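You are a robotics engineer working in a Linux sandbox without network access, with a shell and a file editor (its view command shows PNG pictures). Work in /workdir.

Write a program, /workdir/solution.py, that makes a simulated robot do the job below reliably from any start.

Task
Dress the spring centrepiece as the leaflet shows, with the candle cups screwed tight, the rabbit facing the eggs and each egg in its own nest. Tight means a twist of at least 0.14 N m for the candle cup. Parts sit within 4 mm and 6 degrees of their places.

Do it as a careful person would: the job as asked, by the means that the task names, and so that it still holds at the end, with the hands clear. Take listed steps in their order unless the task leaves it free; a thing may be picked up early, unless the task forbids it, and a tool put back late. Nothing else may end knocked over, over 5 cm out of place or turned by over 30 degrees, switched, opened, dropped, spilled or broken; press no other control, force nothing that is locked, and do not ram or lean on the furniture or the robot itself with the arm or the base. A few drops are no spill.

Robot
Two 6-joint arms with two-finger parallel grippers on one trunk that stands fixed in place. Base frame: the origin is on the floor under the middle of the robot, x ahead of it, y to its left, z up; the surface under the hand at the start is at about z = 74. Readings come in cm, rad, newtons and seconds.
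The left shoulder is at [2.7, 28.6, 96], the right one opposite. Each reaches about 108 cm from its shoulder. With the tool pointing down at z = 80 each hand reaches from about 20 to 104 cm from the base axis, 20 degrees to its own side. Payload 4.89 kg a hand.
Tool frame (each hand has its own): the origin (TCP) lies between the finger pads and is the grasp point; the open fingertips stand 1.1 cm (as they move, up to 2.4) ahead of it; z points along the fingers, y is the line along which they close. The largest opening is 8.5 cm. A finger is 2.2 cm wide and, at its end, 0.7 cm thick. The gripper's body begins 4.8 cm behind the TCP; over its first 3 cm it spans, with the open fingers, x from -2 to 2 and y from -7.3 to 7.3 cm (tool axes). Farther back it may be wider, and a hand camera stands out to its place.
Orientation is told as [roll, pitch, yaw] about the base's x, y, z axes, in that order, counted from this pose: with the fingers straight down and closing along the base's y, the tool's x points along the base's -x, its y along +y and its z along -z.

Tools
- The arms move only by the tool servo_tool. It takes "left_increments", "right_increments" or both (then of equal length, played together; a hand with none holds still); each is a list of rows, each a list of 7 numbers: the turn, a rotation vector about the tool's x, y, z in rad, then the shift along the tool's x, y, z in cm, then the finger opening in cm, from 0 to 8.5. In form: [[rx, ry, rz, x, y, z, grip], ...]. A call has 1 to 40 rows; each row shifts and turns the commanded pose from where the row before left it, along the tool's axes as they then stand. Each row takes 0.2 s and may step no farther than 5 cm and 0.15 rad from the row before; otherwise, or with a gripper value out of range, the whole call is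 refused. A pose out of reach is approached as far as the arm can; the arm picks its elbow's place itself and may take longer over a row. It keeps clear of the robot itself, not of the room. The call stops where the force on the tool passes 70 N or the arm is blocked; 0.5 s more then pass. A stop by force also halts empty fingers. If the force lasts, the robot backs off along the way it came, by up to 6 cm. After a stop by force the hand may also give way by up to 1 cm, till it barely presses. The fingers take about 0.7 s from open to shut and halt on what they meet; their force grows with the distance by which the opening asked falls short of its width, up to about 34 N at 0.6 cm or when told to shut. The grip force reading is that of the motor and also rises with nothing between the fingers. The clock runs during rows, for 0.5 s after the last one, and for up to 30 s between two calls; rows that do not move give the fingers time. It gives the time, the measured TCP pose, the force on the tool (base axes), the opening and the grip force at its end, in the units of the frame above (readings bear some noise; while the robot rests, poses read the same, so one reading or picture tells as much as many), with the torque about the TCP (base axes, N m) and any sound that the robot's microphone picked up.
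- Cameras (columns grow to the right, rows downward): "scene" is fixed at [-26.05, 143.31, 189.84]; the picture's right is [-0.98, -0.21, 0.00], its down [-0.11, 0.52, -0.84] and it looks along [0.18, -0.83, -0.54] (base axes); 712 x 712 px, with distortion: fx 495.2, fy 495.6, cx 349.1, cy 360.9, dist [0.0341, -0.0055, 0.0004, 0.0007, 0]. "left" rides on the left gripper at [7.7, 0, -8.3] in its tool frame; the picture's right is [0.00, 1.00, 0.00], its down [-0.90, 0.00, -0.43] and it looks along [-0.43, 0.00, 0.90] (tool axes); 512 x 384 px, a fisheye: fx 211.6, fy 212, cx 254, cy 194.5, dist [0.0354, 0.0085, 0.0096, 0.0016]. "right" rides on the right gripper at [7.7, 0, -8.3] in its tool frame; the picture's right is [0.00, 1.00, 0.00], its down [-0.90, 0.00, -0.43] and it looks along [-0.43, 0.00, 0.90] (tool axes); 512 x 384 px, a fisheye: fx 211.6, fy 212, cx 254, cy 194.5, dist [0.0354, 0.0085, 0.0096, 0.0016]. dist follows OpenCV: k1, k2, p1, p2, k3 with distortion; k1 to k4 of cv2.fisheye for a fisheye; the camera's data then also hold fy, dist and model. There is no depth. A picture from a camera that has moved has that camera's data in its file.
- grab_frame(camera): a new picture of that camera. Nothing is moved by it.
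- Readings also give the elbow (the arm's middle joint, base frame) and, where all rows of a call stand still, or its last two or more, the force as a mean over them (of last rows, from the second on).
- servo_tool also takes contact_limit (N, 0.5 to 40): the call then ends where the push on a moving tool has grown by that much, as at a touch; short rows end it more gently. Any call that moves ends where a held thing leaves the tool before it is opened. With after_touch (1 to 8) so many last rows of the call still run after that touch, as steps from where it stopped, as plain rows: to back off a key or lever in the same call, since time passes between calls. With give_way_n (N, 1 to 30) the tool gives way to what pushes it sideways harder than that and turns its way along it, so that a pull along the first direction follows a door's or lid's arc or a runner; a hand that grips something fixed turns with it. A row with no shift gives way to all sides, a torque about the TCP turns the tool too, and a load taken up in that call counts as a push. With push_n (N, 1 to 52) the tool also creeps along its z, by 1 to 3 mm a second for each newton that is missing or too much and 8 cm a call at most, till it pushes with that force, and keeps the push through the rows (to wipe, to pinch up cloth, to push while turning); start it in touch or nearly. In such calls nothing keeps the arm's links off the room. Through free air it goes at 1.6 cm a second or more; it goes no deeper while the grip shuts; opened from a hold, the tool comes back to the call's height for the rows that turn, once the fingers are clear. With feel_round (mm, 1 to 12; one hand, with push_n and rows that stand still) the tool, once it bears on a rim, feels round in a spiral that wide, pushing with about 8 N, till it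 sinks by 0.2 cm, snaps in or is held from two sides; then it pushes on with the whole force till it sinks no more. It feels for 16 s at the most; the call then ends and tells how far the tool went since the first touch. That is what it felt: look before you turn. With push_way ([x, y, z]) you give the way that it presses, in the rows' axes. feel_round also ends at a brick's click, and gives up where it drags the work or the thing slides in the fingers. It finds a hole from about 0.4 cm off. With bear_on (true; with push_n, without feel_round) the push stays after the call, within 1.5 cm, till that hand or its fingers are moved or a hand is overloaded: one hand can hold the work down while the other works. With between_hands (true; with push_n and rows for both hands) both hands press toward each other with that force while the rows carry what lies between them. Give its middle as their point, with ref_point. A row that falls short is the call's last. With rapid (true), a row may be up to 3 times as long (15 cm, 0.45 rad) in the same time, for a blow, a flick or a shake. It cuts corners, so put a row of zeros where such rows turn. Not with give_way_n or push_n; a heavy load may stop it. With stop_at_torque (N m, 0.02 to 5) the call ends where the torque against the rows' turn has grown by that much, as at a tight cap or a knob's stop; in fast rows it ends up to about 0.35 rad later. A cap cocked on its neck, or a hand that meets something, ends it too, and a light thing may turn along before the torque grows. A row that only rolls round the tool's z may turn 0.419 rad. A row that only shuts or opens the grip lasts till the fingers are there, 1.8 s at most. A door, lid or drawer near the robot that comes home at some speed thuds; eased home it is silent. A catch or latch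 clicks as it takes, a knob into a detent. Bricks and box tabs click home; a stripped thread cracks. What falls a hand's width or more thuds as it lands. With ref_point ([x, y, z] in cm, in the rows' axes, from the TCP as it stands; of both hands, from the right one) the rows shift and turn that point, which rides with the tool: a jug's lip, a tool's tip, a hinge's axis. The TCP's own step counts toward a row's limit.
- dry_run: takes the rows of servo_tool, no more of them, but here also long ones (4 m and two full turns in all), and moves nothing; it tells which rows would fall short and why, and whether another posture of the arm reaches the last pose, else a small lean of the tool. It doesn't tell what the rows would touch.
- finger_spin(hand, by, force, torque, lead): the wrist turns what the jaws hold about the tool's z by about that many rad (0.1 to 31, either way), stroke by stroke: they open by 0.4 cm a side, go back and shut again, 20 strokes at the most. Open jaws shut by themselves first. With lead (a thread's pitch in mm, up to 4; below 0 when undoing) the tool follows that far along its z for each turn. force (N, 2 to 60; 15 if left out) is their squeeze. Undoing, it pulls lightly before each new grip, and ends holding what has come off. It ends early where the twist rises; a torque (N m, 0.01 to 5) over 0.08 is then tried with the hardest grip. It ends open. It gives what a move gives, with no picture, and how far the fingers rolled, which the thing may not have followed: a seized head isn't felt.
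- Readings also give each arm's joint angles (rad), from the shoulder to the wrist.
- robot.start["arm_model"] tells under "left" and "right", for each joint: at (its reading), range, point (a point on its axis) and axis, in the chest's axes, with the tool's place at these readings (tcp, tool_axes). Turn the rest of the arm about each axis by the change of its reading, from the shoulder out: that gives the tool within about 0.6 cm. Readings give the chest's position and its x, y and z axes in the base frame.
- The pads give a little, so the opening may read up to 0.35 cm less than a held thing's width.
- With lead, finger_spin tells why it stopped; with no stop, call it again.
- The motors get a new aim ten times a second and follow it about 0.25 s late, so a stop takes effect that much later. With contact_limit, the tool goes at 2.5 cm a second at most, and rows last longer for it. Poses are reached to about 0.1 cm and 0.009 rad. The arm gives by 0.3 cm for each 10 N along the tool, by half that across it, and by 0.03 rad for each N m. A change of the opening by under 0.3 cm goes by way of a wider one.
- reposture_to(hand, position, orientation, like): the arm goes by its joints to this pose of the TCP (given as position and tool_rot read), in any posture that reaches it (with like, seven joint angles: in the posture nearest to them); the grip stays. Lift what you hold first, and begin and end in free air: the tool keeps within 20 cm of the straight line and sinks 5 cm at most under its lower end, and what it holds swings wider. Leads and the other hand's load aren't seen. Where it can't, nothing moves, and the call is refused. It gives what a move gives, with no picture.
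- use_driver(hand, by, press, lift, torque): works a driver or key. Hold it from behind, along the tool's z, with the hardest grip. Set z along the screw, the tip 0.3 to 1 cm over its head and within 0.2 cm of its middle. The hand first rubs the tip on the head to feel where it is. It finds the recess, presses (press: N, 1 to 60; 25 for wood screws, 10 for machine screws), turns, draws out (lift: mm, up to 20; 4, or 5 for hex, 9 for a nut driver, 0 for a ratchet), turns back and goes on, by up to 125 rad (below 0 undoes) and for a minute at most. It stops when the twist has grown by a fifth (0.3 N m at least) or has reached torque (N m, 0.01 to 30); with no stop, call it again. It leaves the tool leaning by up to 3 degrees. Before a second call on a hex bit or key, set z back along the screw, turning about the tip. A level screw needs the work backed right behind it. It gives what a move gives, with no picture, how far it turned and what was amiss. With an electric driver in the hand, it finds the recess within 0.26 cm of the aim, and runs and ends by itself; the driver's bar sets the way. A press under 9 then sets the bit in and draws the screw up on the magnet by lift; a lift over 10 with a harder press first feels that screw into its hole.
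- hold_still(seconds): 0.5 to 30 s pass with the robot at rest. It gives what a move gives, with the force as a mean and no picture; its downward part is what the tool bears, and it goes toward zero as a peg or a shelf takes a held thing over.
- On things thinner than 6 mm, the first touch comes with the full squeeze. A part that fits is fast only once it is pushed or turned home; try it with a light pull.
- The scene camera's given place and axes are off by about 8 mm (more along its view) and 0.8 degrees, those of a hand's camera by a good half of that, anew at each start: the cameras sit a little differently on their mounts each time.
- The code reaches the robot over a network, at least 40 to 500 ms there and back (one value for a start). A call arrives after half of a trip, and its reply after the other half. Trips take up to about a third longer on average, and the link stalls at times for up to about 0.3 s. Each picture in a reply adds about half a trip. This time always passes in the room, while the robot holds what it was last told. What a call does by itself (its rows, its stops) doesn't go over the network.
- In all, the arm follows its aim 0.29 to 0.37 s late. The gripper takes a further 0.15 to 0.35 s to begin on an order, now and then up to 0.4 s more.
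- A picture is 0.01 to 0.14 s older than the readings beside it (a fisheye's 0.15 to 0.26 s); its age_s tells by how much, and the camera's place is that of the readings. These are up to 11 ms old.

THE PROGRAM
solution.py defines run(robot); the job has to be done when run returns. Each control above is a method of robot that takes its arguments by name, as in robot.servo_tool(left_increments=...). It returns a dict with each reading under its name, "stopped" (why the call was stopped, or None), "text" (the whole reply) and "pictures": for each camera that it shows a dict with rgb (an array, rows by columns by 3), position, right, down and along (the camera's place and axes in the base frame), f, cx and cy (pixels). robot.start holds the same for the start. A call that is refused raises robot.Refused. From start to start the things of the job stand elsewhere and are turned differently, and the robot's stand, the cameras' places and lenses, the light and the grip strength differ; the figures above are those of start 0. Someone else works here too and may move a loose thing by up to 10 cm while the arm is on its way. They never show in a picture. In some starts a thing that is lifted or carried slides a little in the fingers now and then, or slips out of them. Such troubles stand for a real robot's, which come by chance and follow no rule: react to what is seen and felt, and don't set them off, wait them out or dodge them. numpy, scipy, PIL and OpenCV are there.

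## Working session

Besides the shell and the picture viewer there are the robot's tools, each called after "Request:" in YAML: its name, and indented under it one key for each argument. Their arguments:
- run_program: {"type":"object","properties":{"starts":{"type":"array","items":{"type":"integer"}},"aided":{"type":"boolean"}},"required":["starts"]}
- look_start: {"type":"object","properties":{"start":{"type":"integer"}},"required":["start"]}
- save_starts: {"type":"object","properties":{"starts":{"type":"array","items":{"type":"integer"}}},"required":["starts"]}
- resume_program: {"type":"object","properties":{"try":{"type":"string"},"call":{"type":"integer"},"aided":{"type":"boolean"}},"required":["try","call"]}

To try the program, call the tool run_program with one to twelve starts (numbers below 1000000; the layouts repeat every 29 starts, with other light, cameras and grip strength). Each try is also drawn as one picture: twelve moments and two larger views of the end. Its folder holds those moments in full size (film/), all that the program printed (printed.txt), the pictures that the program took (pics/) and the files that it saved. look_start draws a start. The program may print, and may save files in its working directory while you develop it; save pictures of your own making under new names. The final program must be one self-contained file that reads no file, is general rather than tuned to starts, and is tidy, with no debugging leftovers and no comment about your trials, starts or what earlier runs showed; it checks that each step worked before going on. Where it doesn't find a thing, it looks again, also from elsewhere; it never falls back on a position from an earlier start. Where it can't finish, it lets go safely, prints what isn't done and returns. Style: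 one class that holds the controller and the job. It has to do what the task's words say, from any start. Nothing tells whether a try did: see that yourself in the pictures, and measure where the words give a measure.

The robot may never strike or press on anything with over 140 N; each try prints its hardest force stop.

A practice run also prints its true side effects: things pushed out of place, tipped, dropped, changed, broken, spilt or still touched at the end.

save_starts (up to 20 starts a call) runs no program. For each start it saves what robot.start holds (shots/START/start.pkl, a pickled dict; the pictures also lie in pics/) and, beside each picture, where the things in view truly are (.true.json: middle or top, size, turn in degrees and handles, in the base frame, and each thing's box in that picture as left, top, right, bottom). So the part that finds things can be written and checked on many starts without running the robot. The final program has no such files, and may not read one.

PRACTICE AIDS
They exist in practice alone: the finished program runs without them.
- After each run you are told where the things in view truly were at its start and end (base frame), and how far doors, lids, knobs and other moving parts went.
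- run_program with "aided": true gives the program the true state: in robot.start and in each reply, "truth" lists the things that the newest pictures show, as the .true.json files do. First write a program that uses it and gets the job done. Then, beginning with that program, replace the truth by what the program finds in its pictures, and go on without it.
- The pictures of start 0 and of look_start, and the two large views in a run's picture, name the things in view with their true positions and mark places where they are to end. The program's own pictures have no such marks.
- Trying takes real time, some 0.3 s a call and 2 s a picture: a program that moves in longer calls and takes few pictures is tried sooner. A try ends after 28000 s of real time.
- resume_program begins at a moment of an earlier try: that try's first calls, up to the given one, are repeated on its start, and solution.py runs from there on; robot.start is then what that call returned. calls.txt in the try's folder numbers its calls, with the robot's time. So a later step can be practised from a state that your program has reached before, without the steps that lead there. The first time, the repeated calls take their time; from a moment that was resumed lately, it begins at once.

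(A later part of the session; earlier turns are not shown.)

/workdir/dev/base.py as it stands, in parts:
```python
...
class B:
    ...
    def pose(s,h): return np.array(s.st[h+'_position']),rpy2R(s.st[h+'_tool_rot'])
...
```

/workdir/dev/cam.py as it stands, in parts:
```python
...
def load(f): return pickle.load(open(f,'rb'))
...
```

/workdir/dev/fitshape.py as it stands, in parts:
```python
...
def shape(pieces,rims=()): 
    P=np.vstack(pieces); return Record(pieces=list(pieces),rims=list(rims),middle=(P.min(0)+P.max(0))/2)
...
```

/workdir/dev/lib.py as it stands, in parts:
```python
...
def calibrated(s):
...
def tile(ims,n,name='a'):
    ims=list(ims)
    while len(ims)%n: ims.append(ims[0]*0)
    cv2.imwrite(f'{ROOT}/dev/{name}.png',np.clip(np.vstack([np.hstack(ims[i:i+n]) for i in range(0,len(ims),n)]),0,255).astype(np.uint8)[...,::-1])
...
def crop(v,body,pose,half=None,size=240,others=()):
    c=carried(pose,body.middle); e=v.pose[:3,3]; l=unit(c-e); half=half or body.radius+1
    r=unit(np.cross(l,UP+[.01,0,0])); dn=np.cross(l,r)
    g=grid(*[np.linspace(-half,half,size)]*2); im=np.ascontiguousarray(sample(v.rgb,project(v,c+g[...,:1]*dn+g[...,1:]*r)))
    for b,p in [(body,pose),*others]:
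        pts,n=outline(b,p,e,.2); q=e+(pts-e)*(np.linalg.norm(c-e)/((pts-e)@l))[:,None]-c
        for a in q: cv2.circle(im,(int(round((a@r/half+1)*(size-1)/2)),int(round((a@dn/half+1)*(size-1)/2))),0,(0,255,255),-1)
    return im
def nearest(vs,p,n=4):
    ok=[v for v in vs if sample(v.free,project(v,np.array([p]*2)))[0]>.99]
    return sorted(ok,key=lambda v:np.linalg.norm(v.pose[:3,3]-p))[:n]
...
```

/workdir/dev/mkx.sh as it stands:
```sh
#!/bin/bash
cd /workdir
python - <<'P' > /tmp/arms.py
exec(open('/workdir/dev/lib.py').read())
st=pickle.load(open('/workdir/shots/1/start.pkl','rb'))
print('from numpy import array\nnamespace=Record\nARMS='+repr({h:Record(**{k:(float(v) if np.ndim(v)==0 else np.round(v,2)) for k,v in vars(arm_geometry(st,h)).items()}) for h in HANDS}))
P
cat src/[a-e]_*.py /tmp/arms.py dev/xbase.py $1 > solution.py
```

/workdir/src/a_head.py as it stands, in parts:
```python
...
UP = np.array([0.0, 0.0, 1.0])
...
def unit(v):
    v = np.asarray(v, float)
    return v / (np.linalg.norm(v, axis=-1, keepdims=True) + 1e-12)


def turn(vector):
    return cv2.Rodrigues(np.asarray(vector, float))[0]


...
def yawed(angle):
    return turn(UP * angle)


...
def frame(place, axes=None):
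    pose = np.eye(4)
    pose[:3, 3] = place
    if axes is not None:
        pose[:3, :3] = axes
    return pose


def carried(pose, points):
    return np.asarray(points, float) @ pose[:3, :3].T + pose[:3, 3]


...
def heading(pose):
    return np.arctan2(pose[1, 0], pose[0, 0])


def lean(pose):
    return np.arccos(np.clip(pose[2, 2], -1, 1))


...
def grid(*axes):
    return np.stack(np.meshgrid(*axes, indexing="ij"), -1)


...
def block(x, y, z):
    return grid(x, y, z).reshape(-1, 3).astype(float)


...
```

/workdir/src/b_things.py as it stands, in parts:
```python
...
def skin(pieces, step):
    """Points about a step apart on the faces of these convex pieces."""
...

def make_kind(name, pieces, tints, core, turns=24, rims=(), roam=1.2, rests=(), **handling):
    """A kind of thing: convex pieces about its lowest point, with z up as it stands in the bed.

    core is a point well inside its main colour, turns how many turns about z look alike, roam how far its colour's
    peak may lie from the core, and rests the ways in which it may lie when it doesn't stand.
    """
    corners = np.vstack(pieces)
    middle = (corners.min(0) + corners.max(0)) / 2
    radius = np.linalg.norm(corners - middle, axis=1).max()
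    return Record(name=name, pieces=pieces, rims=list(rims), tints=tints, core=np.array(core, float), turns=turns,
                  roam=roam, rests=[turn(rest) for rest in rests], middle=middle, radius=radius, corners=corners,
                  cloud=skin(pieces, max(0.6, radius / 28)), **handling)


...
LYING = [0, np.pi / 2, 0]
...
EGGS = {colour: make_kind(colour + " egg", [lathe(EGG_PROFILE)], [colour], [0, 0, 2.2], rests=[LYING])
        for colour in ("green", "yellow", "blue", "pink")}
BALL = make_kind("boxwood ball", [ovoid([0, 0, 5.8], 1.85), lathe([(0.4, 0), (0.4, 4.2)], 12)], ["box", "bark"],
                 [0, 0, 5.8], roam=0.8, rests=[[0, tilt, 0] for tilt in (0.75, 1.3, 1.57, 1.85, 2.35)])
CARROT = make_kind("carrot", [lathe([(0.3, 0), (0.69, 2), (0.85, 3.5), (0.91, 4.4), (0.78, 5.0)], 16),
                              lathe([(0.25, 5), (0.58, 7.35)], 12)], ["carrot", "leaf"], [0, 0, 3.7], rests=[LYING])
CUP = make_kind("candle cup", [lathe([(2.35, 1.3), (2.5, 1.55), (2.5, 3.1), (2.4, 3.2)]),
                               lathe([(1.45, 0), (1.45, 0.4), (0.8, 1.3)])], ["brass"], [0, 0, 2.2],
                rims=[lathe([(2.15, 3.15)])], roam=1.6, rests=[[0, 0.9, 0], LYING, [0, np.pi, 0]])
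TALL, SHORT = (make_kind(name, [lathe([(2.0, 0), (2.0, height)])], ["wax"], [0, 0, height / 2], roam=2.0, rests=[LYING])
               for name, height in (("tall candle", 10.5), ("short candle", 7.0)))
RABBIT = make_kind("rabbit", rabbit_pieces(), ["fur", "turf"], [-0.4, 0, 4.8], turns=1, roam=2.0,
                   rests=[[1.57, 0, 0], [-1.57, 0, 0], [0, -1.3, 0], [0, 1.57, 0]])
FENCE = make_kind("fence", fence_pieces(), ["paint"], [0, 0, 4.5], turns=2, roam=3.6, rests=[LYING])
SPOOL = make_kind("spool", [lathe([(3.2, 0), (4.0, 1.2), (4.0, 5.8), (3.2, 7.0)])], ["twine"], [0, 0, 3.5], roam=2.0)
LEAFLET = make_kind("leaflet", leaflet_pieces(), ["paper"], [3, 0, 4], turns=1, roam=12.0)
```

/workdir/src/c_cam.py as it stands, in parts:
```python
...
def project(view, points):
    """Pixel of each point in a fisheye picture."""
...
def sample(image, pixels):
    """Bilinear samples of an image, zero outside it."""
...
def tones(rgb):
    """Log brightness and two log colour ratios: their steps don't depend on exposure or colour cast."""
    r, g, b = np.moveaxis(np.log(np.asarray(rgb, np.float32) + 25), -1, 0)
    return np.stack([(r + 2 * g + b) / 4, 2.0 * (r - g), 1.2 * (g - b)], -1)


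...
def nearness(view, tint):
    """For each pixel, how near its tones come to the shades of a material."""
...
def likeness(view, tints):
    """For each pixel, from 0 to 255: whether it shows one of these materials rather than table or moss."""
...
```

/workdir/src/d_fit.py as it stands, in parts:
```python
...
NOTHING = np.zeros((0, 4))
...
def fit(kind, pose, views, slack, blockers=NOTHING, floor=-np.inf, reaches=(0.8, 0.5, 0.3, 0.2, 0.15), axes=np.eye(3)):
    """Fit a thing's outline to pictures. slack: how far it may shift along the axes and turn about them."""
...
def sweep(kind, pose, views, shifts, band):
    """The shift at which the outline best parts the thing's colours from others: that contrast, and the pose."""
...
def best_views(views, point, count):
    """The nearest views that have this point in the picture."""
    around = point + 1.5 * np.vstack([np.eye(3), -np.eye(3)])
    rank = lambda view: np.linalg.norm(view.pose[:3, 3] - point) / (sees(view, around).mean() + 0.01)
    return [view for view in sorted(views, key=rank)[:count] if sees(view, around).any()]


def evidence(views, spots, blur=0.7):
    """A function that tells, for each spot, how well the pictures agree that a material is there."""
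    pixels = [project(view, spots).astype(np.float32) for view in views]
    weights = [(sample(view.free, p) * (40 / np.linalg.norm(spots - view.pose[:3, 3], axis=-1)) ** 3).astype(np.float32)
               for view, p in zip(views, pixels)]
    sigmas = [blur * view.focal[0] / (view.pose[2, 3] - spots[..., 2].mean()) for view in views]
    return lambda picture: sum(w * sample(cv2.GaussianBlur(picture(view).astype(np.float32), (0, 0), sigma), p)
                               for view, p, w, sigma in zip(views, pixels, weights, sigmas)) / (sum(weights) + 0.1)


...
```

View /workdir/start0/pics/000_scene.png

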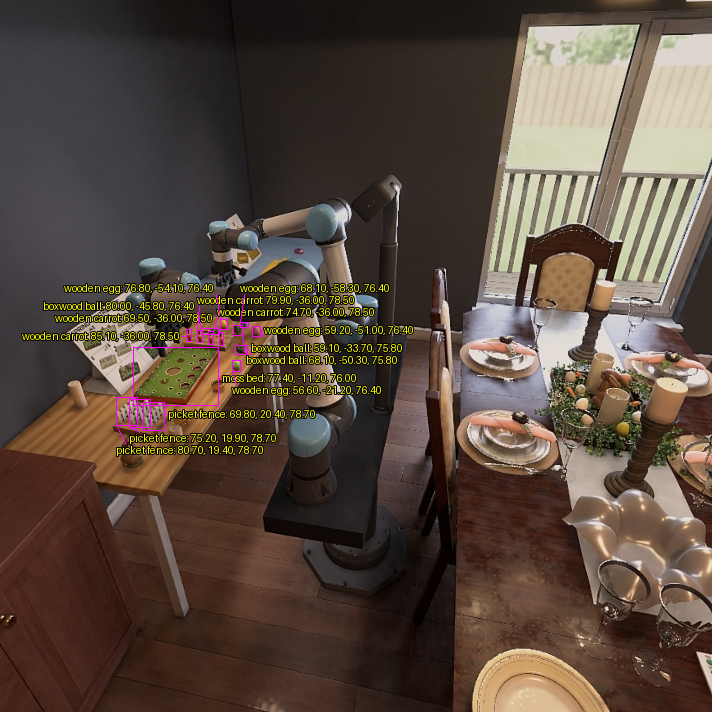

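```bash
cd /workdir && cat dev/collect.py dev/t_room.py dev/t_mos.py; ls runs/010_start3 runs/010_start3/pics | head -40; python - <<'P'
import pickle
st=pickle.load(open('shots/1/start.pkl','rb'))
for k,v in st.items():
    if k not in('pictures','arm_model','text'): print(k,v)
print({k:{a:(b if a!='rgb' else b.shape) for a,b in v.items()} for k,v in st['pictures'].items()})
P
```

```text
import pickle
class C:
    def __init__(self,robot):
        self.robot=robot; self.reading=dict(robot.start); self.arms={h:arm_geometry(robot.start,h) for h in HANDS}
        self.aim={h:self.tool(h) for h in HANDS}; self.mount={}; self.n=0
        for h in HANDS:
            p=robot.start['pictures'][h]
            self.mount[h]=np.linalg.inv(self.tool(h))@frame(p['position'],np.array([p['right'],p['down'],p['along']]).T)
    def tool(self,h): return frame(self.reading[h+'_position'],Rotation.from_euler('xyz',self.reading[h+'_tool_rot']).as_matrix()@DOWN)
    def rows(self,h,to):
        rows=[];a=self.aim[h]
        for b in between(self.arms[h],a,to):
            d=np.linalg.inv(a)@b; rows.append([*map(float,turn_vector(d[:3,:3])),*map(float,d[:3,3]),8.5]); a=b
        self.aim[h]=to; return rows
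    def go(self,h,to):
        rows=self.rows(h,to)
        for i in range(0,len(rows),40): self.reading.update(self.robot.servo_tool(**{h+'_increments':rows[i:i+40]}))
    def reach(self,h,pose):
        arm=self.arms[h]
        while posture(arm,pose).span>79: pose=shifted(pose,unit((arm.root-pose[:3,3])*[1,1,0]))
        return pose
    def look(self,h,tag):
        self.reading.update(self.robot.hold_still(seconds=0.5))
        r=self.robot.grab_frame(camera=h); p=r['pictures'][h]; t=self.tool(h); d=self.aim[h]
        print(h,tag,np.round(t[:3,3]-d[:3,3],2),np.round(turn_vector(t[:3,:3]@d[:3,:3].T),3))
        self.data.append(dict(pic=p,hand=h,tool=t,width=self.reading[h+'_width'],tag=tag,mount=self.mount[h],truth=r.get('truth')))
def run(robot):
    c=C(robot); c.data=[]
    rs=[find_bed(make_view(robot.start['pictures'][h],h,c.tool(h),c.mount[h],8.5),74) for h in HANDS]
    bed=max([r for r in rs if r],key=lambda r:len(r.numbers)).bed; x,y=bed[:2,3]
    park={h:pointing([42,SIDE[h]*62,106]) for h in HANDS}
    c.go('right',park['right'])
    for h in HANDS:
        s=SIDE[h]
        for dx,dy,z,yaw,pitch in [(-8,40,104,0,0),(12,36,102,0,-.2),(4,20,103,-1.57,0),(-10,12,104,0,0)]:
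            c.go(h,c.reach(h,pointing([x+dx,y+s*dy,z],s*yaw,pitch))); c.look(h,'survey')
        for dx,dy,z,yaw,pitch in [(-2,6,90,-1.2,0),(1,2,92,0,.2),(-2,-4,90,1.2,0),(-7,0,90,0,-.4)]:
            c.go(h,c.reach(h,pointing([x+dx,y+s*dy,z],s*yaw,pitch))); c.look(h,'cal')
        c.go(h,shifted(c.aim[h],[-5,0,12])); c.go(h,park[h])
    pickle.dump(c.data,open('data.pkl','wb'))
exec(open('/workdir/dev/lib.py').read())
vs,bed,T,m=calibrated(1)
def ov(idx,P):
    return np.ascontiguousarray(np.mean([sample(vs[i].rgb,project(vs[i],P)) for i in idx],0)**.8*3.5)
ims=[]
for z in (82,86,90,94):
    P=grid(np.arange(110,40,-.2),np.arange(110,50,-.125),[float(z)])[:,:,0]; im=ov([0,1],P)
    for x in range(40,111,10):
        for y in range(50,111,10): cv2.circle(im,(int((110-y)*8),int((110-x)*5)),1,(0,255,255),-1)
    ims.append(im)
for z,c,idx in [(76.5,(62,-24),[8,10,11]),(76.5,(67.4,34.7),[0,2,3])]:
  for i in idx[:2]:
    yaw=np.radians(-10 if c[1]<0 else 7); o=[61.75,-21.15] if c[1]<0 else c
    F=frame([*o,z],yawed(yaw)); P=carried(F,grid(np.arange(14,-14,-.08),np.arange(19.2,-19.2,-.08)[:480],[0.])[:,:,0]); im=ov([i],P)[:350]
    for x in range(-12,13,2):
        for y in range(-18,19,2): cv2.circle(im,(int((19.2-y)*12.5),int((14-x)*12.5)),1,(0,255,255) if x or y else (255,0,0),-1)
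    ims.append(im)
# leaflet side plane y=const (left edge)
for y,idx in [(24.3,[0]),(24.3,[1]),(-17.3,[8]),(-17.3,[9])]:
    g=grid(np.arange(103,74,-1/12)[:350],np.arange(70,110,1/12)[:480]); g=np.pad(g,((0,350-len(g)),(0,0),(0,0)),'edge'); P=np.dstack([g[...,1],np.full(g.shape[:2],y),g[...,0]]); im=ov(idx,P)
    for x in range(70,111,5):
        for z in range(74,104,5): cv2.circle(im,(int((x-70)*12),int((103-z)*12)),1,(0,255,255),-1)
    ims.append(im)
tile(ims,4)
exec(open('/workdir/dev/lib.py').read())
ims=[]
for s in range(12):
    vs,bed,T,m=calibrated(s)
    P=grid(np.arange(125,30,-.25),np.arange(80,-80,-.25),[74.])[:,:,0]
    best=np.zeros(P.shape[:2]); im=np.zeros(P.shape)
    for v in vs:
        if v.tag!='survey': continue
        px=project(v,P); w=(sample(v.free,px)>.99)*unit(v.pose[:3,3]-P)[...,2]
        k=w>best; im[k]=sample(v.rgb,px)[k]; best=np.maximum(best,w)
    im=np.ascontiguousarray(im); cv2.putText(im,str(s),(5,20),0,.7,(255,255,0),2)
    for x in range(40,121,10):
        for y in range(-70,71,10): cv2.circle(im,(int((80-y)*4),int((125-x)*4)),1,(0,255,255),-1)
    ims.append(im)
tile(ims,3)
runs/010_start3:
calls.txt
data.pkl
film
film.png
pics
printed.txt
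solution.py

runs/010_start3/pics:
000_left.json
000_left.png
000_right.json
000_right.png
000_scene.json
000_scene.png
005_left.json
005_left.png
008_left.json
008_left.png
012_left.json
012_left.png
016_left.json
016_left.png
019_left.json
019_left.png
023_left.json
023_left.png
027_left.json
027_left.png
030_left.json
030_left.png
037_right.json
037_right.png
041_right.json
041_right.png
045_right.json
045_right.png
048_right.json
048_right.png
stopped None
t 0.0
left_position [68.41, 30.14, 100.69]
left_tool_rot [0.0, 0.0, 0.0]
left_wrist_force [0.5, -0.3, 0.3]
left_moment [-0.02, 0.01, 0.0]
left_width 8.51
left_grasp_force 0.0
left_joint angles [-0.024, 0.347, 0.0, 1.51, 1.857, 1.571, -0.026]
left_elbow [20.67, 41.93, 136.13]
right_position [66.44, -37.59, 100.72]
right_tool_rot [-0.002, 0.0, 0.0]
right_wrist_force [-0.4, 0.1, 0.4]
right_moment [-0.04, 0.02, 0.01]
right_width 8.55
right_grasp_force 0.0
right_joint angles [-0.148, 0.281, 0.0, 1.599, 1.881, 1.573, -0.148]
right_elbow [17.67, -43.05, 136.52]
chest position [0.0, -0.02, 96.02]
chest axes [[1.0, -0.0004, 0.0], [0.0004, 1.0, 0.0], [0.0, 0.0, 1.0]]
{'scene': {'position': array([ -8.33, 176.12, 152.16]), 'right': array([-0.9999, -0.0137,  0.    ]), 'down': array([-0.005 ,  0.3688, -0.9295]), 'along': array([ 0.0127, -0.9294, -0.3689]), 'f': 528.7, 'cx': 349.1, 'cy': 360.9, 'fy': 529.2, 'dist': array([ 0.0341, -0.0055,  0.0004,  0.0007,  0.    ]), 'model': 'radial', 'age_s': 0.07, 'rgb': (712, 712, 3)}, 'right': {'position': array([ 58.92, -37.49, 109.06]), 'right': array([ 1.4e-03,  1.0e+00, -6.0e-04]), 'down': array([ 0.903 , -0.001 ,  0.4295]), 'along': array([ 0.4295, -0.0012, -0.903 ]), 'f': 211.6, 'cx': 254.0, 'cy': 194.5, 'fy': 212.0, 'dist': array([0.0354, 0.0085, 0.0096, 0.0016]), 'model': 'fisheye',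 'age_s': 0.186, 'rgb': (384, 512, 3)}, 'left': {'position': array([ 60.68,  30.05, 108.94]), 'right': array([0.0015, 1.    , 0.001 ]), 'down': array([ 0.9034, -0.0018,  0.4287]), 'along': array([ 4.287e-01,  3.000e-04, -9.035e-01]), 'f': 211.6, 'cx': 254.0, 'cy': 194.5, 'fy': 212.0, 'dist': array([0.0354, 0.0085, 0.0096, 0.0016]), 'model': 'fisheye', 'age_s': 0.232, 'rgb': (384, 512, 3)}}
```

```bash
cd /workdir && cat > dev/t_mos.py <<'E'
exec(open('/workdir/dev/lib.py').read())
ims=[]
for s in map(int,sys.argv[1:]):
    vs,bed,T,m=calibrated(s)
    P=grid(np.arange(125,30,-.2),np.arange(80,-80,-.2),[74.])[:,:,0]
    best=np.zeros(P.shape[:2]); im=np.zeros(P.shape)
    for v in vs:
        if v.tag!='survey': continue
        px=project(v,P); w=(sample(v.free,px)>.99)*unit(v.pose[:3,3]-P)[...,2]
        k=w>best; im[k]=sample(v.rgb,px)[k]; best=np.maximum(best,w)
    im=np.ascontiguousarray(im); cv2.putText(im,str(s),(5,20),0,.7,(255,255,0),2)
    for x in range(40,121,10):
        for y in range(-70,71,10): cv2.circle(im,(int((80-y)*5),int((125-x)*5)),1,(0,255,255),-1)
    ims.append(im)
tile(ims,2)
E
python dev/t_mos.py 0 3 7 8 10 12
```

```text
(no output)
```

View /workdir/dev/a.png

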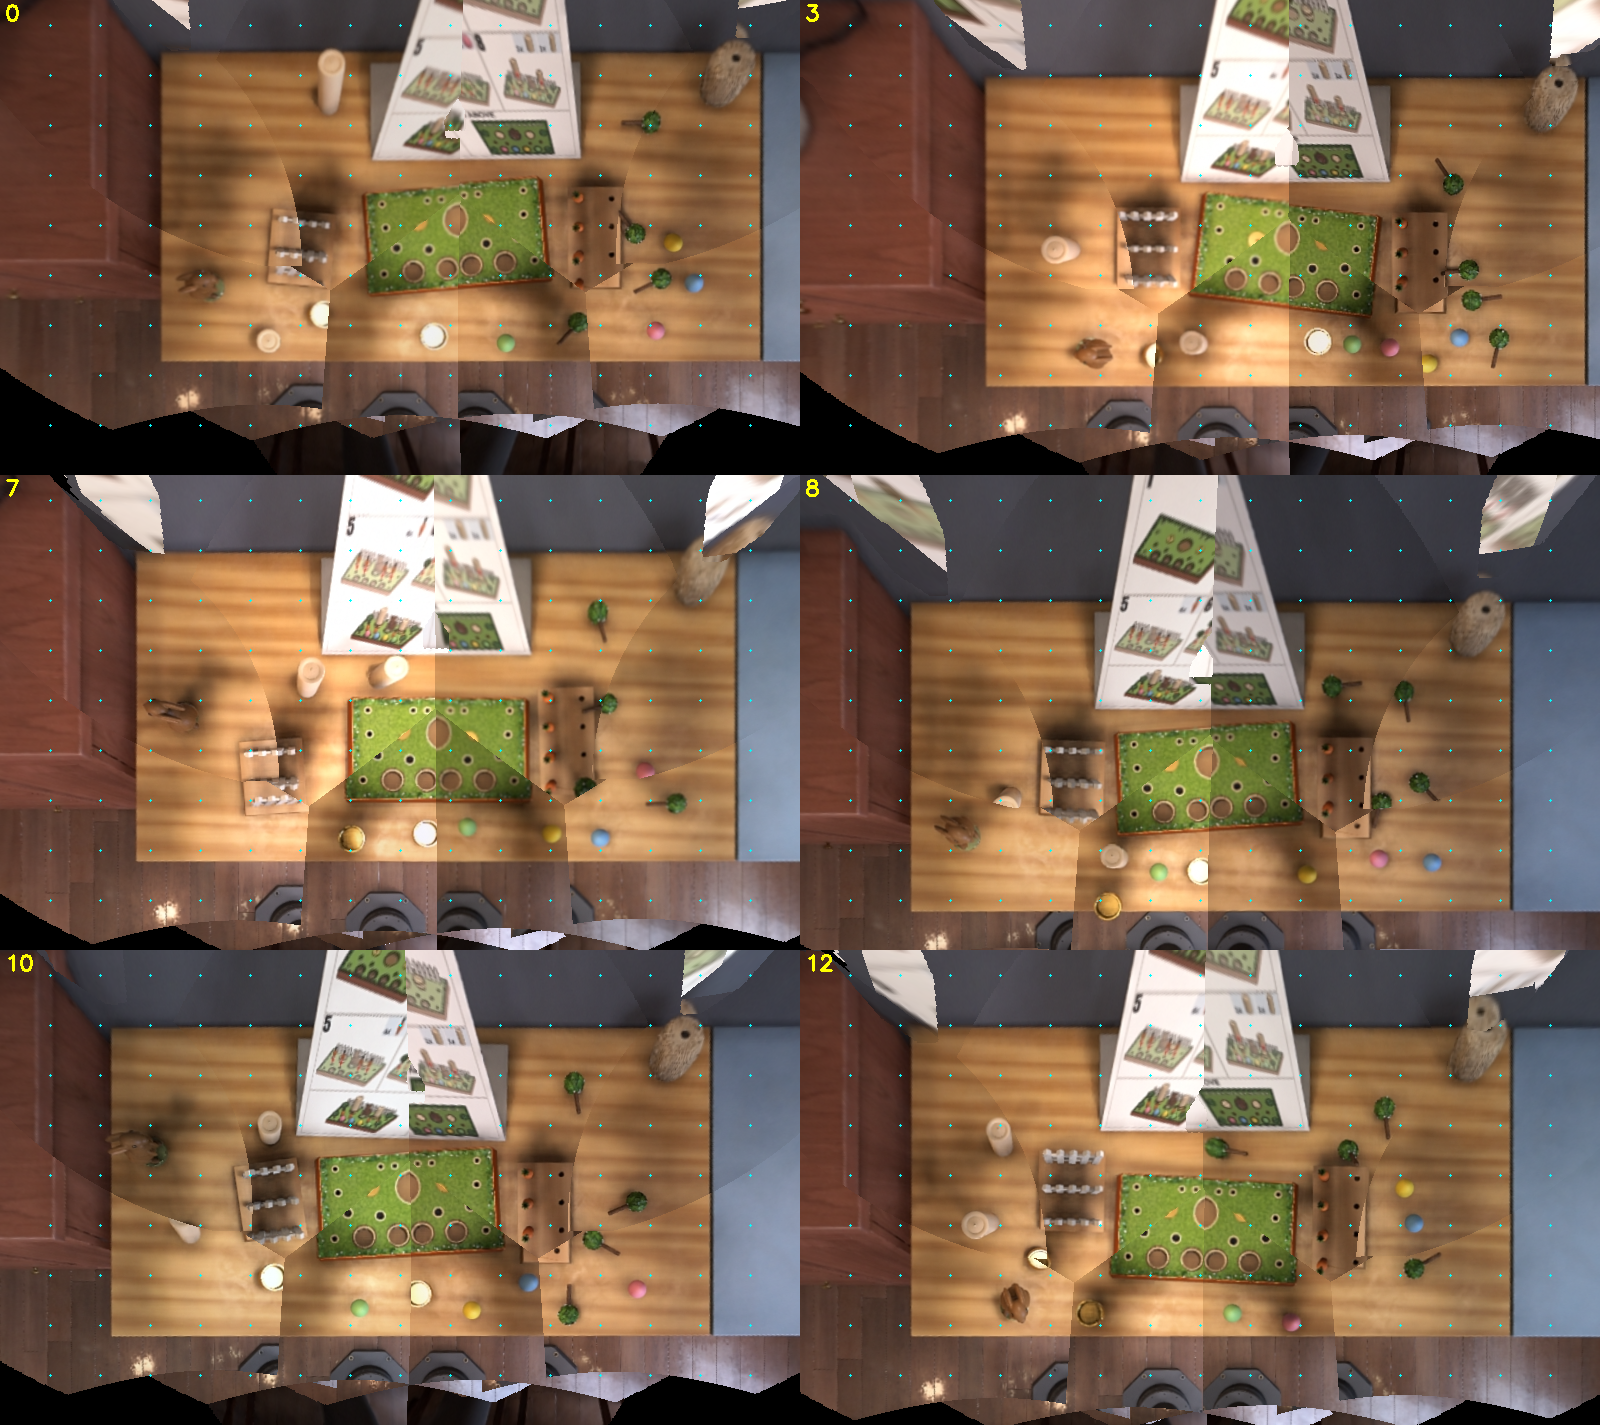

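```bash
cd /workdir && python - <<'P'
import json,glob
zs=set()
for s in range(29):
    for f in glob.glob(f'shots/{s}/pics/*.true.json'):
        t=json.load(open(f)); t=t['things'] if isinstance(t,dict) else t
        for x in t:
            if 'bed' in x['name']: zs.add(x['centre'][2])
print(zs)
P
cat > dev/t_tab.py <<'E'
exec(open('/workdir/dev/lib.py').read())
ims=[]
def find_table(views, height):
    spots = grid(np.arange(10, 135, 0.5), np.arange(-100, 100, 0.5), [height])[:, :, 0]
    wood = evidence(views, spots, 0.3)(lambda view: nearness(view, "wood"))
    ims.append(np.dstack([wood[::-1,::-1]*255]*3))
    mask = cv2.morphologyEx((wood > 0.25).astype(np.uint8), cv2.MORPH_OPEN, np.ones((5, 5)))
    count, labels, stats, _ = cv2.connectedComponentsWithStats(mask)
    patch = spots[np.isin(labels, 1 + np.flatnonzero(stats[1:, cv2.CC_STAT_AREA] > 600))][:, :2]
    return patch.min(0), patch.max(0)
for s in range(13):
    vs,bed,T,m=calibrated(s); vs=[v for v in vs if v.tag=='survey']; t0=time.time()
    lo,hi=find_table(vs,74.); t1=time.time()
    best=[]
    for yaw in(-.06,0,.06):
        best.append(sweep(LEAFLET,frame([bed[0,3]+20,bed[1,3],74],yawed(yaw)),vs,block(np.arange(-9,12,.8),np.arange(-12,12,.8),[0]),1.0))
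    c,p=max(best,key=lambda b:b[0]); f=fit(LEAFLET,p,vs,[2,2,.01,.001,.001,.1],reaches=(2,1.2,.8,.5))
    print(s,lo,hi,hi-lo,'leaf %.2f %.2f'%(c,f.score),p[:2,3],f.pose[:2,3],'%.1f'%np.degrees(heading(f.pose)),f.pose[:2,3]-[hi[0],(lo[1]+hi[1])/2],'%.1f %.1f'%(t1-t0,time.time()-t1))
tile(ims,4)
E
python dev/t_tab.py
```

```text
{76.0}
0 [ 53.  -71.5] [114.5  48. ] [ 61.5 119.5] leaf 0.73 0.76 [ 92.41 -15.17] [ 93.18 -15.23] 0.5 [-21.32  -3.48] 0.5 0.9
1 [ 38.  -56.5] [99.5 63. ] [ 61.5 119.5] leaf 0.75 0.75 [78.07  3.08] [78.74  2.89] -0.1 [-20.76  -0.36] 0.6 1.0
2 [ 38.  -66.5] [99. 53.] [ 61.  119.5] leaf 0.77 0.75 [78.21 -7.03] [78.72 -7.03] -0.0 [-20.28  -0.28] 0.8 1.3
3 [ 48.  -76.5] [109.5  43. ] [ 61.5 119.5] leaf 0.75 0.73 [ 87.89 -17.08] [ 88.69 -16.94] 0.1 [-20.81  -0.19] 0.5 0.9
4 [ 38.  -76.5] [99. 43.] [ 61.  119.5] leaf 0.73 0.74 [ 78.41 -17.21] [ 78.66 -17.1 ] -0.0 [-20.34  -0.35] 0.6 1.1
5 [ 53.  -71.5] [114.5  48. ] [ 61.5 119.5] leaf 0.73 0.78 [93.09 -9.5 ] [93.79 -9.65] 0.4 [-20.71   2.1 ] 0.5 0.9
6 [ 53.  -71.5] [114.  48.] [ 61.  119.5] leaf 0.74 0.76 [ 93.52 -11.87] [ 93.68 -12.05] -0.0 [-20.32  -0.3 ] 0.6 0.8
7 [ 48.  -66.5] [109.  53.] [ 61.  119.5] leaf 0.74 0.72 [88.77 -5.2 ] [89.13 -5.15] -0.1 [-19.87   1.6 ] 0.7 1.1
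8 [ 38.  -61.5] [99.5 58. ] [ 61.5 119.5] leaf 0.75 0.75 [77.43  0.22] [78.24  0.25] -0.0 [-21.26   2.  ] 0.6 1.0
9 [ 38.  -66.5] [99. 53.] [ 61.  119.5] leaf 0.67 0.78 [ 75.81 -13.03] [ 76.28 -12.83] 2.1 [-22.72  -6.08] 0.7 1.1
10 [ 48.  -61.5] [109.5  58. ] [ 61.5 119.5] leaf 0.70 0.73 [86.52 -0.01] [87.44  0.02] -1.4 [-22.06   1.77] 0.6 1.0
11 [ 48.  -56.5] [109.  63.] [ 61.  119.5] leaf 0.69 0.75 [84.96  9.55] [85.32  8.83] 0.2 [-23.68   5.58] 0.6 0.9
12 [ 48.  -61.5] [109.  58.] [ 61.  119.5] leaf 0.78 0.76 [88.6  -0.95] [88.91 -0.88] -0.1 [-20.09   0.87] 0.6 1.1
```

View /workdir/dev/a.png

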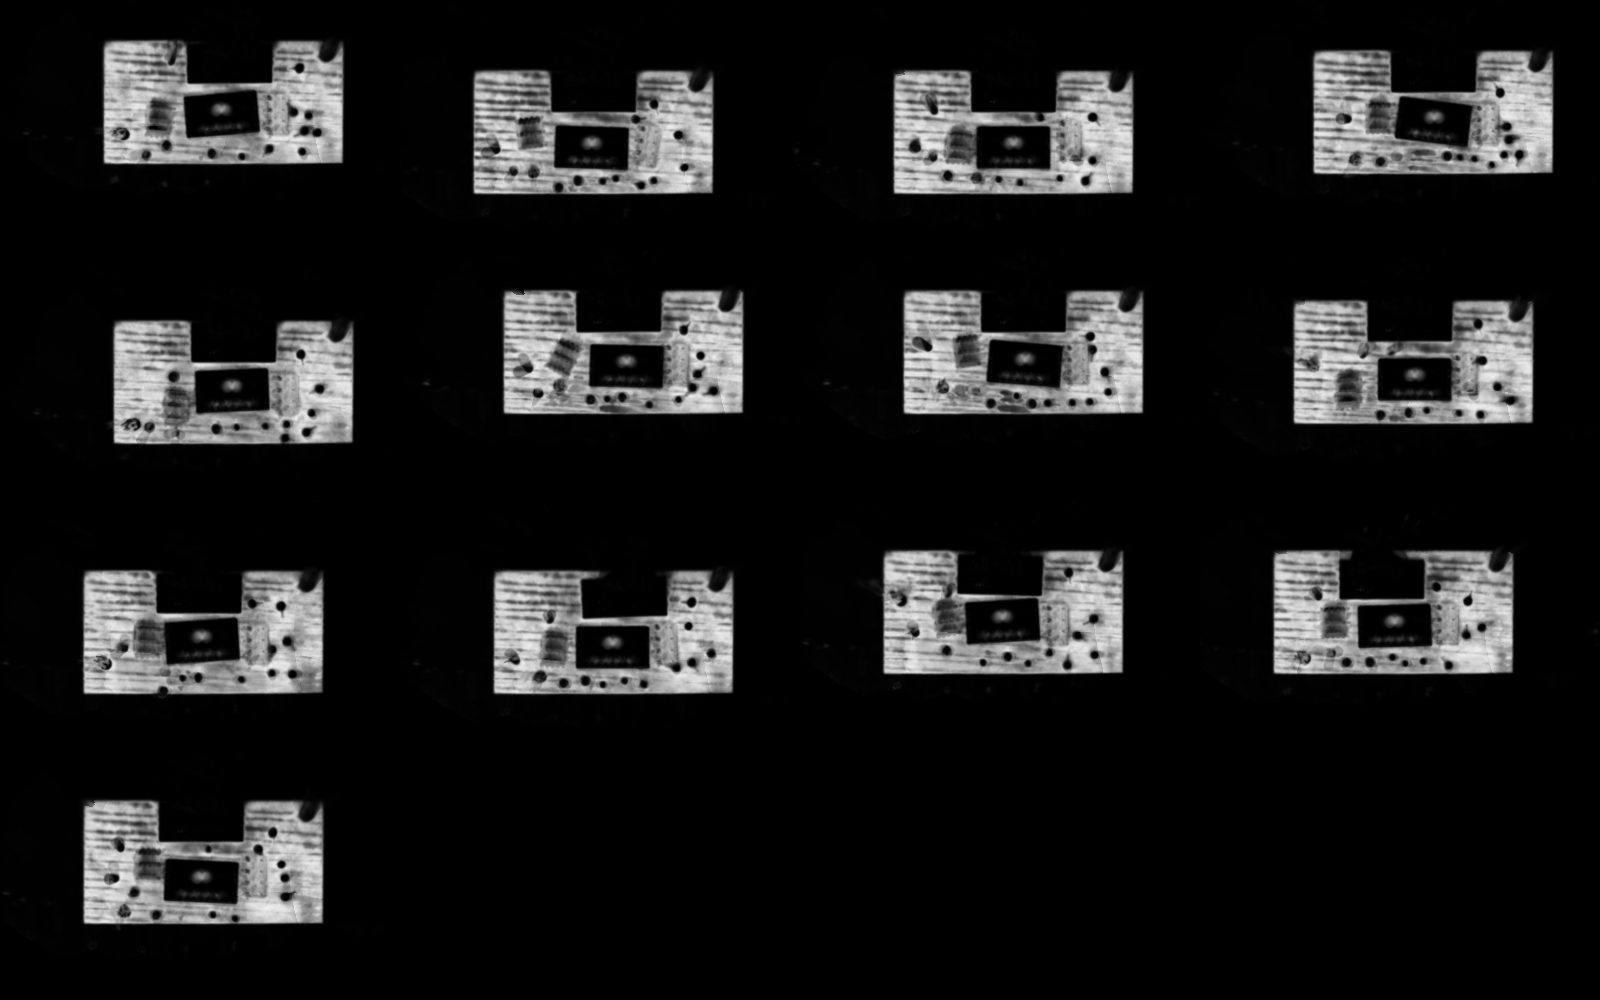

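```bash
cd /workdir && python - <<'P'
import re
s=open('src/d_fit.py').read()
i=s.index('def evidence(')
s=s[:i].rstrip()+'\n\n\n'
open('src/d_fit.py','w').write(s)
open('src/e_find.py','w').write('''# ---------------------------------------------------------------- finding things

def evidence(views, spots, blur=0.7):
    """A function that tells, for each spot, how well the pictures agree that a material is there."""
    pixels = [project(view, spots).astype(np.float32) for view in views]
    weights = [(sample(view.free, p) * (40 / np.linalg.norm(spots - view.pose[:3, 3], axis=-1)) ** 3).astype(np.float32)
               for view, p in zip(views, pixels)]
    sigmas = [blur * view.focal[0] / (view.pose[2, 3] - spots[..., 2].mean()) for view in views]
    return lambda picture: sum(w * sample(cv2.GaussianBlur(picture(view).astype(np.float32), (0, 0), sigma), p)
                               for view, p, w, sigma in zip(views, pixels, weights, sigmas)) / (sum(weights) + 0.1)


def find_table(views, height):
    """The lowest and the highest corner of the wooden table top."""
    spots = grid(np.arange(10, 135, 0.5), np.arange(-100, 100, 0.5), [height])[:, :, 0]
    wood = evidence(views, spots, 0.3)(lambda view: nearness(view, "wood")) > 0.25
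    _, labels, stats, _ = cv2.connectedComponentsWithStats(
        cv2.morphologyEx(wood.astype(np.uint8), cv2.MORPH_OPEN, np.ones((5, 5))))
    patch = spots[np.isin(labels, 1 + np.flatnonzero(stats[1:, cv2.CC_STAT_AREA] > 600))]
    return (patch.min(0), patch.max(0)) if len(patch) else None


def find_leaflet(views, bed):
    """The leaflet's stand, which faces the robot from behind the bed."""
    shifts = block(np.arange(9, 36, 0.8), np.arange(-14, 14, 0.8), [0])
    _, pose = max((sweep(LEAFLET, frame(bed[:3, 3], yawed(yaw)), views, shifts, 1.0) for yaw in (-0.06, 0, 0.06)),
                  key=lambda trial: trial[0])
    return fit(LEAFLET, pose, views, [2, 2, 0.01, 0.001, 0.001, 0.1], reaches=(2, 1.2, 0.8, 0.5))


def postures(kind, fallen):
    """The turns in which a thing may be found: standing, or lying in any of its ways."""
    yaws = np.arange(24) * np.pi / 12
    standing = [yawed(yaw) for yaw in yaws[:24 // kind.turns]]
    lying = [yawed(yaw) @ rest for rest in kind.rests for yaw in yaws[:24 if abs(rest[2, 2]) < 0.99 else 1]]
    return standing + lying if fallen else standing


def refit(kind, pose, views, height, blockers, reach=0.8):
    """Fit a thing that stands or lies at rest, making use of what carries it."""
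    reaches = [reach] + [r for r in (0.8, 0.5, 0.3, 0.2, 0.15) if r < reach]
    level = pose[2, 3] - height
    standing = lean(pose) < 0.15
    if standing and kind.stands and level < 0.6:
        pose = frame([*pose[:2, 3], height], yawed(heading(pose)))
        return fit(kind, pose, views, [2, 2, 0.01, 0.001, 0.001, 0.5], blockers, reaches=reaches)
    tilting = 0.04 if standing else 0.25
    floor = height + 2.75 if standing and level < 2.5 else height - 1
    return fit(kind, pose, views, [2, 2, 0.5, tilting, tilting, 0.5], blockers, floor, reaches)


def recognise(kind, spot, fallen, views, height, blockers):
    """The best fit of a thing whose core lies near the spot."""
    views = best_views(views, spot, 3)
    best = Record(pose=frame(spot - kind.core), score=0.0, shown=0.0)
    for roam, turns in ((kind.roam, postures(kind, fallen)), (0.4, None)):
        turns = turns or [turn([0, 0, 0.13]) @ axes for axes in postures(kind, fallen)] + postures(kind, fallen)
        step = max(0.4, roam / 9)
        across = np.arange(-roam, roam + 0.01, step)
        trials = []
        for axes in turns:
            pose = frame(spot - axes @ kind.core, axes)
            foot = carried(pose, kind.corners)[:, 2].min() - height
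            levels = [level - foot for level in (0, 0.9, 1.8, 2.7) if abs(level - foot) < roam + 0.6]
            if levels:
                trials.append(sweep(kind, pose, views, block(across, across, levels), max(0.3, 0.6 * step)))
        for contrast, pose in sorted(trials, key=lambda trial: -trial[0])[:4]:
            found = refit(kind, pose, views, height, blockers, 2.5 * step) if contrast > 0.06 else best
            best = found if found.score > best.score else best
        spot = carried(best.pose, kind.core)
        if not 0.3 < best.score < 0.85 or len(turns) == 1:
            break
    return best


def as_blockers(things):
    """Spheres that stand for these things where they may hide something."""
    clouds = [np.c_[carried(thing.pose, thing.kind.cloud), np.full(len(thing.kind.cloud), 0.45)] for thing in things]
    return np.vstack([NOTHING] + clouds)


def search(kind, count, fallen, views, spots, strength, height, known):
    """The best fits of up to count things of a kind, tried where its colour is strongest and no known thing is."""
    blockers = as_blockers(known)
    taken = cKDTree(np.vstack([blockers[:, :3], -UP]))
    strength = np.where(strength > 0.15, strength, 0)
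    strength[strength > 0] *= taken.query(spots[strength > 0], distance_upper_bound=1.6)[0] > 1.5
    fits = []
    for _ in range(count + 5):
        if strength.max() == 0 or sum(found.score > 0.7 for found in fits) >= count:
            break
        spot = spots[strength.argmax()]
        found = recognise(kind, spot, fallen, views, height, blockers)
        strength[np.linalg.norm((spots - spot)[:, :2], axis=1) < 2.5] = 0
        core = carried(found.pose, kind.core)
        if found.score > 0.45 and taken.query(core)[0] > 1.2:
            fits.append(found)
            footprint = cKDTree(carried(found.pose, kind.cloud)[:, :2])
            strength[strength > 0] *= footprint.query(spots[strength > 0, :2], distance_upper_bound=1.6)[0] > 1.5
    chosen = []
    for found in sorted(fits, key=lambda found: -found.score):
        core = carried(found.pose, kind.core)
        if all(np.linalg.norm(core - carried(other.pose, kind.core)) > 2.5 for other in chosen):
            chosen.append(found)
    return chosen[:count]


''')
import os
os.rename('src/e_arm.py','src/f_arm.py')
s=open('src/b_things.py').read()
s=s.replace("roam=1.2, rests=(), **handling):","roam=1.2, rests=(), stands=True, **handling):").replace("cloud=skin(pieces, max(0.6, radius / 28)), **handling)","cloud=skin(pieces, max(0.6, radius / 28)), stands=stands, **handling)")
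s=s.replace("roam=0.8, rests=[[0, tilt","roam=0.8, stands=False, rests=[[0, tilt").replace("[0, 0, 3.7], rests=[LYING])","[0, 0, 3.7], stands=False, rests=[LYING])").replace("roam=3.6, rests=[LYING])","roam=3.6, stands=False, rests=[LYING])")
open('src/b_things.py','w').write(s)
P
sed -i 's/src\/\[a-e\]_/src\/[a-f]_/' dev/mkx.sh
cat > dev/t_det.py <<'E'
exec(open('/workdir/dev/lib.py').read())
L=pickle.load(open('/workdir/dev/cache/labels.pkl','rb')); ims=[]
KINDS=[(CARROT,4),(BALL,4),*[(e,1) for e in EGGS.values()],(FENCE,3),(RABBIT,1),(TALL,1),(SHORT,1),(SPOOL,1),(CUP,2)]
for s in map(int,sys.argv[1:]):
    vs,bed,T,m=calibrated(s); vs=[v for v in vs if v.tag=='survey']; t0=time.time()
    lo,hi=find_table(vs,74.); known=[Record(kind=LEAFLET,pose=find_leaflet(vs,bed).pose)]
    spots=block(np.arange(lo[0],hi[0],.7),np.arange(lo[1],hi[1],.7),np.arange(1,7.5,1.)+74); q=carried(np.linalg.inv(bed),spots); l=carried(np.linalg.inv(known[0].pose),spots)
    spots=spots[~((abs(q[:,0])<11)&(abs(q[:,1])<19))&~((l[:,0]>-1)&(abs(l[:,1])<22))]
    ev=evidence(vs,spots); line=[]
    for kind,n in KINDS:
        t1=time.time(); got=search(kind,n,kind is BALL,vs,spots,ev(lambda v:likeness(v,kind.tints[:1]))/255,74.,known); log=[]
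        for f in got:
            known.append(Record(kind=kind,pose=f.pose,score=f.score)); c=carried(f.pose,kind.middle)
            ref=[np.array(t['centre']) for t in T]+[carried(p,kind.middle) for _,p in L[s]]
            e=min(np.linalg.norm(c-r) for r in ref)
            if kind in(SPOOL,RABBIT) : ims.append(crop(nearest(vs,c)[0],kind,f.pose,None,130))
            if f.score<.65 or (e>.3 and kind not in (SPOOL,RABBIT)): log.append('%.2f(%.2f)'%(f.score,e))
        if log or len(got)<n or time.time()-t1>4: line.append(kind.name+(' MISS ' if len(got)<n else ' ')+' '.join(log)+' %.0fs'%(time.time()-t1))
    print(s,'%.0fs'%(time.time()-t0),' | '.join(line),flush=True)
    pickle.dump(dict(table=(lo,hi),bed=bed,things=[(k.kind.name,k.pose) for k in known]),open(f'/workdir/dev/cache/world{s}.pkl','wb'))
tile(ims,12,'a' if sys.argv[1]=='0' else 'b')
E
export OMP_NUM_THREADS=1 OPENBLAS_NUM_THREADS=1; (python dev/t_det.py 0 1 2 3 4 5 6 > /tmp/a.txt 2>&1 & python dev/t_det.py 7 8 9 10 11 12 > /tmp/b.txt 2>&1; wait); cat /tmp/a.txt /tmp/b.txt
```

```text
0 34s carrot 0.80(0.34) 0.77(0.34) 1s | boxwood ball 0.88(2.54) 13s | blue egg MISS  0s | fence MISS  10s | tall candle 0.74(0.37) 1s | candle cup 0.57(0.21) 0.52(0.40) 2s
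1 32s carrot 0.82(0.32) 1s | boxwood ball  12s | blue egg MISS  0s | fence 0.45(21.16) 10s | spool 0.48(22.82) 1s | candle cup 0.61(0.09) 0.60(0.07) 2s
2 31s boxwood ball  7s | blue egg MISS  0s | fence 0.66(24.80) 11s | rabbit  5s | spool 0.59(20.53) 1s | candle cup 0.63(0.09) 0.63(0.00) 2s
3 34s carrot 0.76(0.31) 1s | boxwood ball  11s | blue egg MISS  0s | fence 0.49(26.83) 11s | rabbit  5s | spool 0.61(22.32) 1s | candle cup 0.61(0.08) 0.55(0.14) 1s
4 31s carrot 0.81(0.51) 0.76(0.38) 0.70(0.38) 1s | boxwood ball 0.82(0.38) 13s | blue egg MISS  0s | fence MISS  7s | spool 0.61(20.58) 1s | candle cup 0.64(0.02) 0.59(0.04) 2s
5 40s boxwood ball  13s | blue egg MISS  0s | fence MISS 0.71(27.01) 13s | rabbit  5s | spool 0.60(22.89) 1s | candle cup 0.57(0.41) 0.56(0.83) 2s
6 30s carrot 0.76(0.34) 1s | boxwood ball  11s | blue egg MISS  0s | fence MISS  8s | spool 0.63(24.84) 1s | candle cup 0.65(0.19) 0.59(0.05) 1s
7 39s boxwood ball 0.78(0.39) 0.78(0.33) 12s | blue egg MISS  0s | fence 0.55(23.72) 14s | rabbit  4s | candle cup 0.61(0.01) 0.59(0.51) 2s
8 33s carrot 0.78(0.36) 0.76(0.31) 0.68(0.32) 2s | boxwood ball 0.87(0.37) 0.87(0.45) 11s | blue egg MISS  0s | fence MISS  10s | candle cup 0.60(0.45) 0.58(0.17) 1s
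9 34s boxwood ball 0.88(2.67) 9s | blue egg MISS  1s | fence MISS 0.48(14.71) 11s | rabbit  5s | spool 0.63(16.69) 1s | candle cup 0.63(0.06) 0.59(0.16) 2s
10 31s carrot 0.84(0.36) 1s | boxwood ball  9s | blue egg MISS  0s | fence MISS 0.46(18.29) 10s | rabbit  4s | candle cup 0.62(0.03) 0.60(0.43) 1s
11 33s boxwood ball  10s | blue egg MISS  0s | fence 0.52(24.34) 11s | rabbit  5s | candle cup 0.58(0.12) 0.56(0.40) 2s
12 36s carrot 0.79(0.35) 1s | boxwood ball 0.85(0.40) 13s | blue egg MISS  0s | fence MISS  11s | rabbit  5s | spool 0.55(19.85) 1s | candle cup 0.59(0.03) 0.55(0.04) 2s
```

```bash
cd /workdir && cat > dev/t_a.py <<'E'
exec(open('/workdir/dev/lib.py').read())
def crop2(v,c,img,half,size=200):
    e=v.pose[:3,3]; l=unit(c-e); r=unit(np.cross(l,UP+[.01,0,0])); dn=np.cross(l,r)
    g=grid(*[np.linspace(-half,half,size)]*2); o=sample(img,project(v,c+g[...,:1]*dn+g[...,1:]*r))
    return o if o.ndim==3 else np.dstack([o]*3)
ims=[]
for s in (0,4,8):
    vs,bed,T,m=calibrated(s); vs=[v for v in vs if v.tag=='survey']
    for t in T:
        if 'egg' in t['name']:
            c=np.array(t['centre']); v=best_views(vs,c,1)[0]; px=project(v,c+[0,0,1]); x,y=px.astype(int)
            print(s,v.rgb[y,x],v.tones[y,x],[round(float(nearness(v,k)[y,x]),2) for k in EGGS])
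    t=[t for t in T if 'fence' in t['name']][1]; c=np.array(t['centre']); print(t)
    for v in best_views(vs,c,4): ims+=[crop2(v,c,v.rgb,10),crop2(v,c,likeness(v,['paint']),10)]
print(tones(TINTS['blue']))
tile(ims,8)
E
python dev/t_a.py
```

```text
0 [222 128 137] [ 5.27  0.9  -0.07] [0.0, 0.0, 0.0, 0.65]
0 [109 135 162] [ 5.18 -0.41 -0.2 ] [0.0, 0.0, 0.99, 0.0]
0 [159 122  38] [5.08 0.39 1.03] [0.0, 0.99, 0.0, 0.0]
0 [161 193 123] [ 5.39 -0.37  0.46] [0.89, 0.0, 0.0, 0.0]
{'name': 'picket fence', 'centre': [75.2, 19.9, 78.7], 'size': [10.0, 0.8, 7.4], 'yaw': -95.0, 'tilt': 0, 'foot_top_z': [75.0, 82.4]}
4 [255 168 184] [ 5.5   0.71 -0.11] [0.0, 0.0, 0.0, 0.73]
4 [150 196 242] [ 5.44 -0.47 -0.23] [0.0, 0.0, 0.72, 0.0]
4 [255 224  97] [5.42 0.23 0.86] [0.0, 0.85, 0.0, 0.0]
4 [122 147  88] [ 5.13 -0.35  0.49] [0.72, 0.0, 0.0, 0.0]
{'name': 'picket fence', 'centre': [56.4, 11.2, 78.7], 'size': [10.0, 0.8, 7.4], 'yaw': -94.0, 'tilt': 0, 'foot_top_z': [75.0, 82.4]}
8 [209 126 145] [ 5.3   0.87 -0.1 ] [0.0, 0.0, 0.0, 0.62]
8 [116 148 185] [ 5.29 -0.41 -0.19] [0.0, 0.0, 0.86, 0.0]
8 [163 129  45] [5.11 0.35 0.96] [0.0, 0.85, 0.0, 0.0]
8 [207 241 150] [ 5.47 -0.31  0.48] [0.34, 0.0, 0.0, 0.0]
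{'name': 'picket fence', 'centre': [64.3, 26.0, 78.7], 'size': [10.0, 0.8, 7.4], 'yaw': -92.0, 'tilt': 0, 'foot_top_z': [75.0, 82.4]}
[[ 4.78 -0.17 -0.05]
 [ 5.34 -0.48 -0.24]]
```

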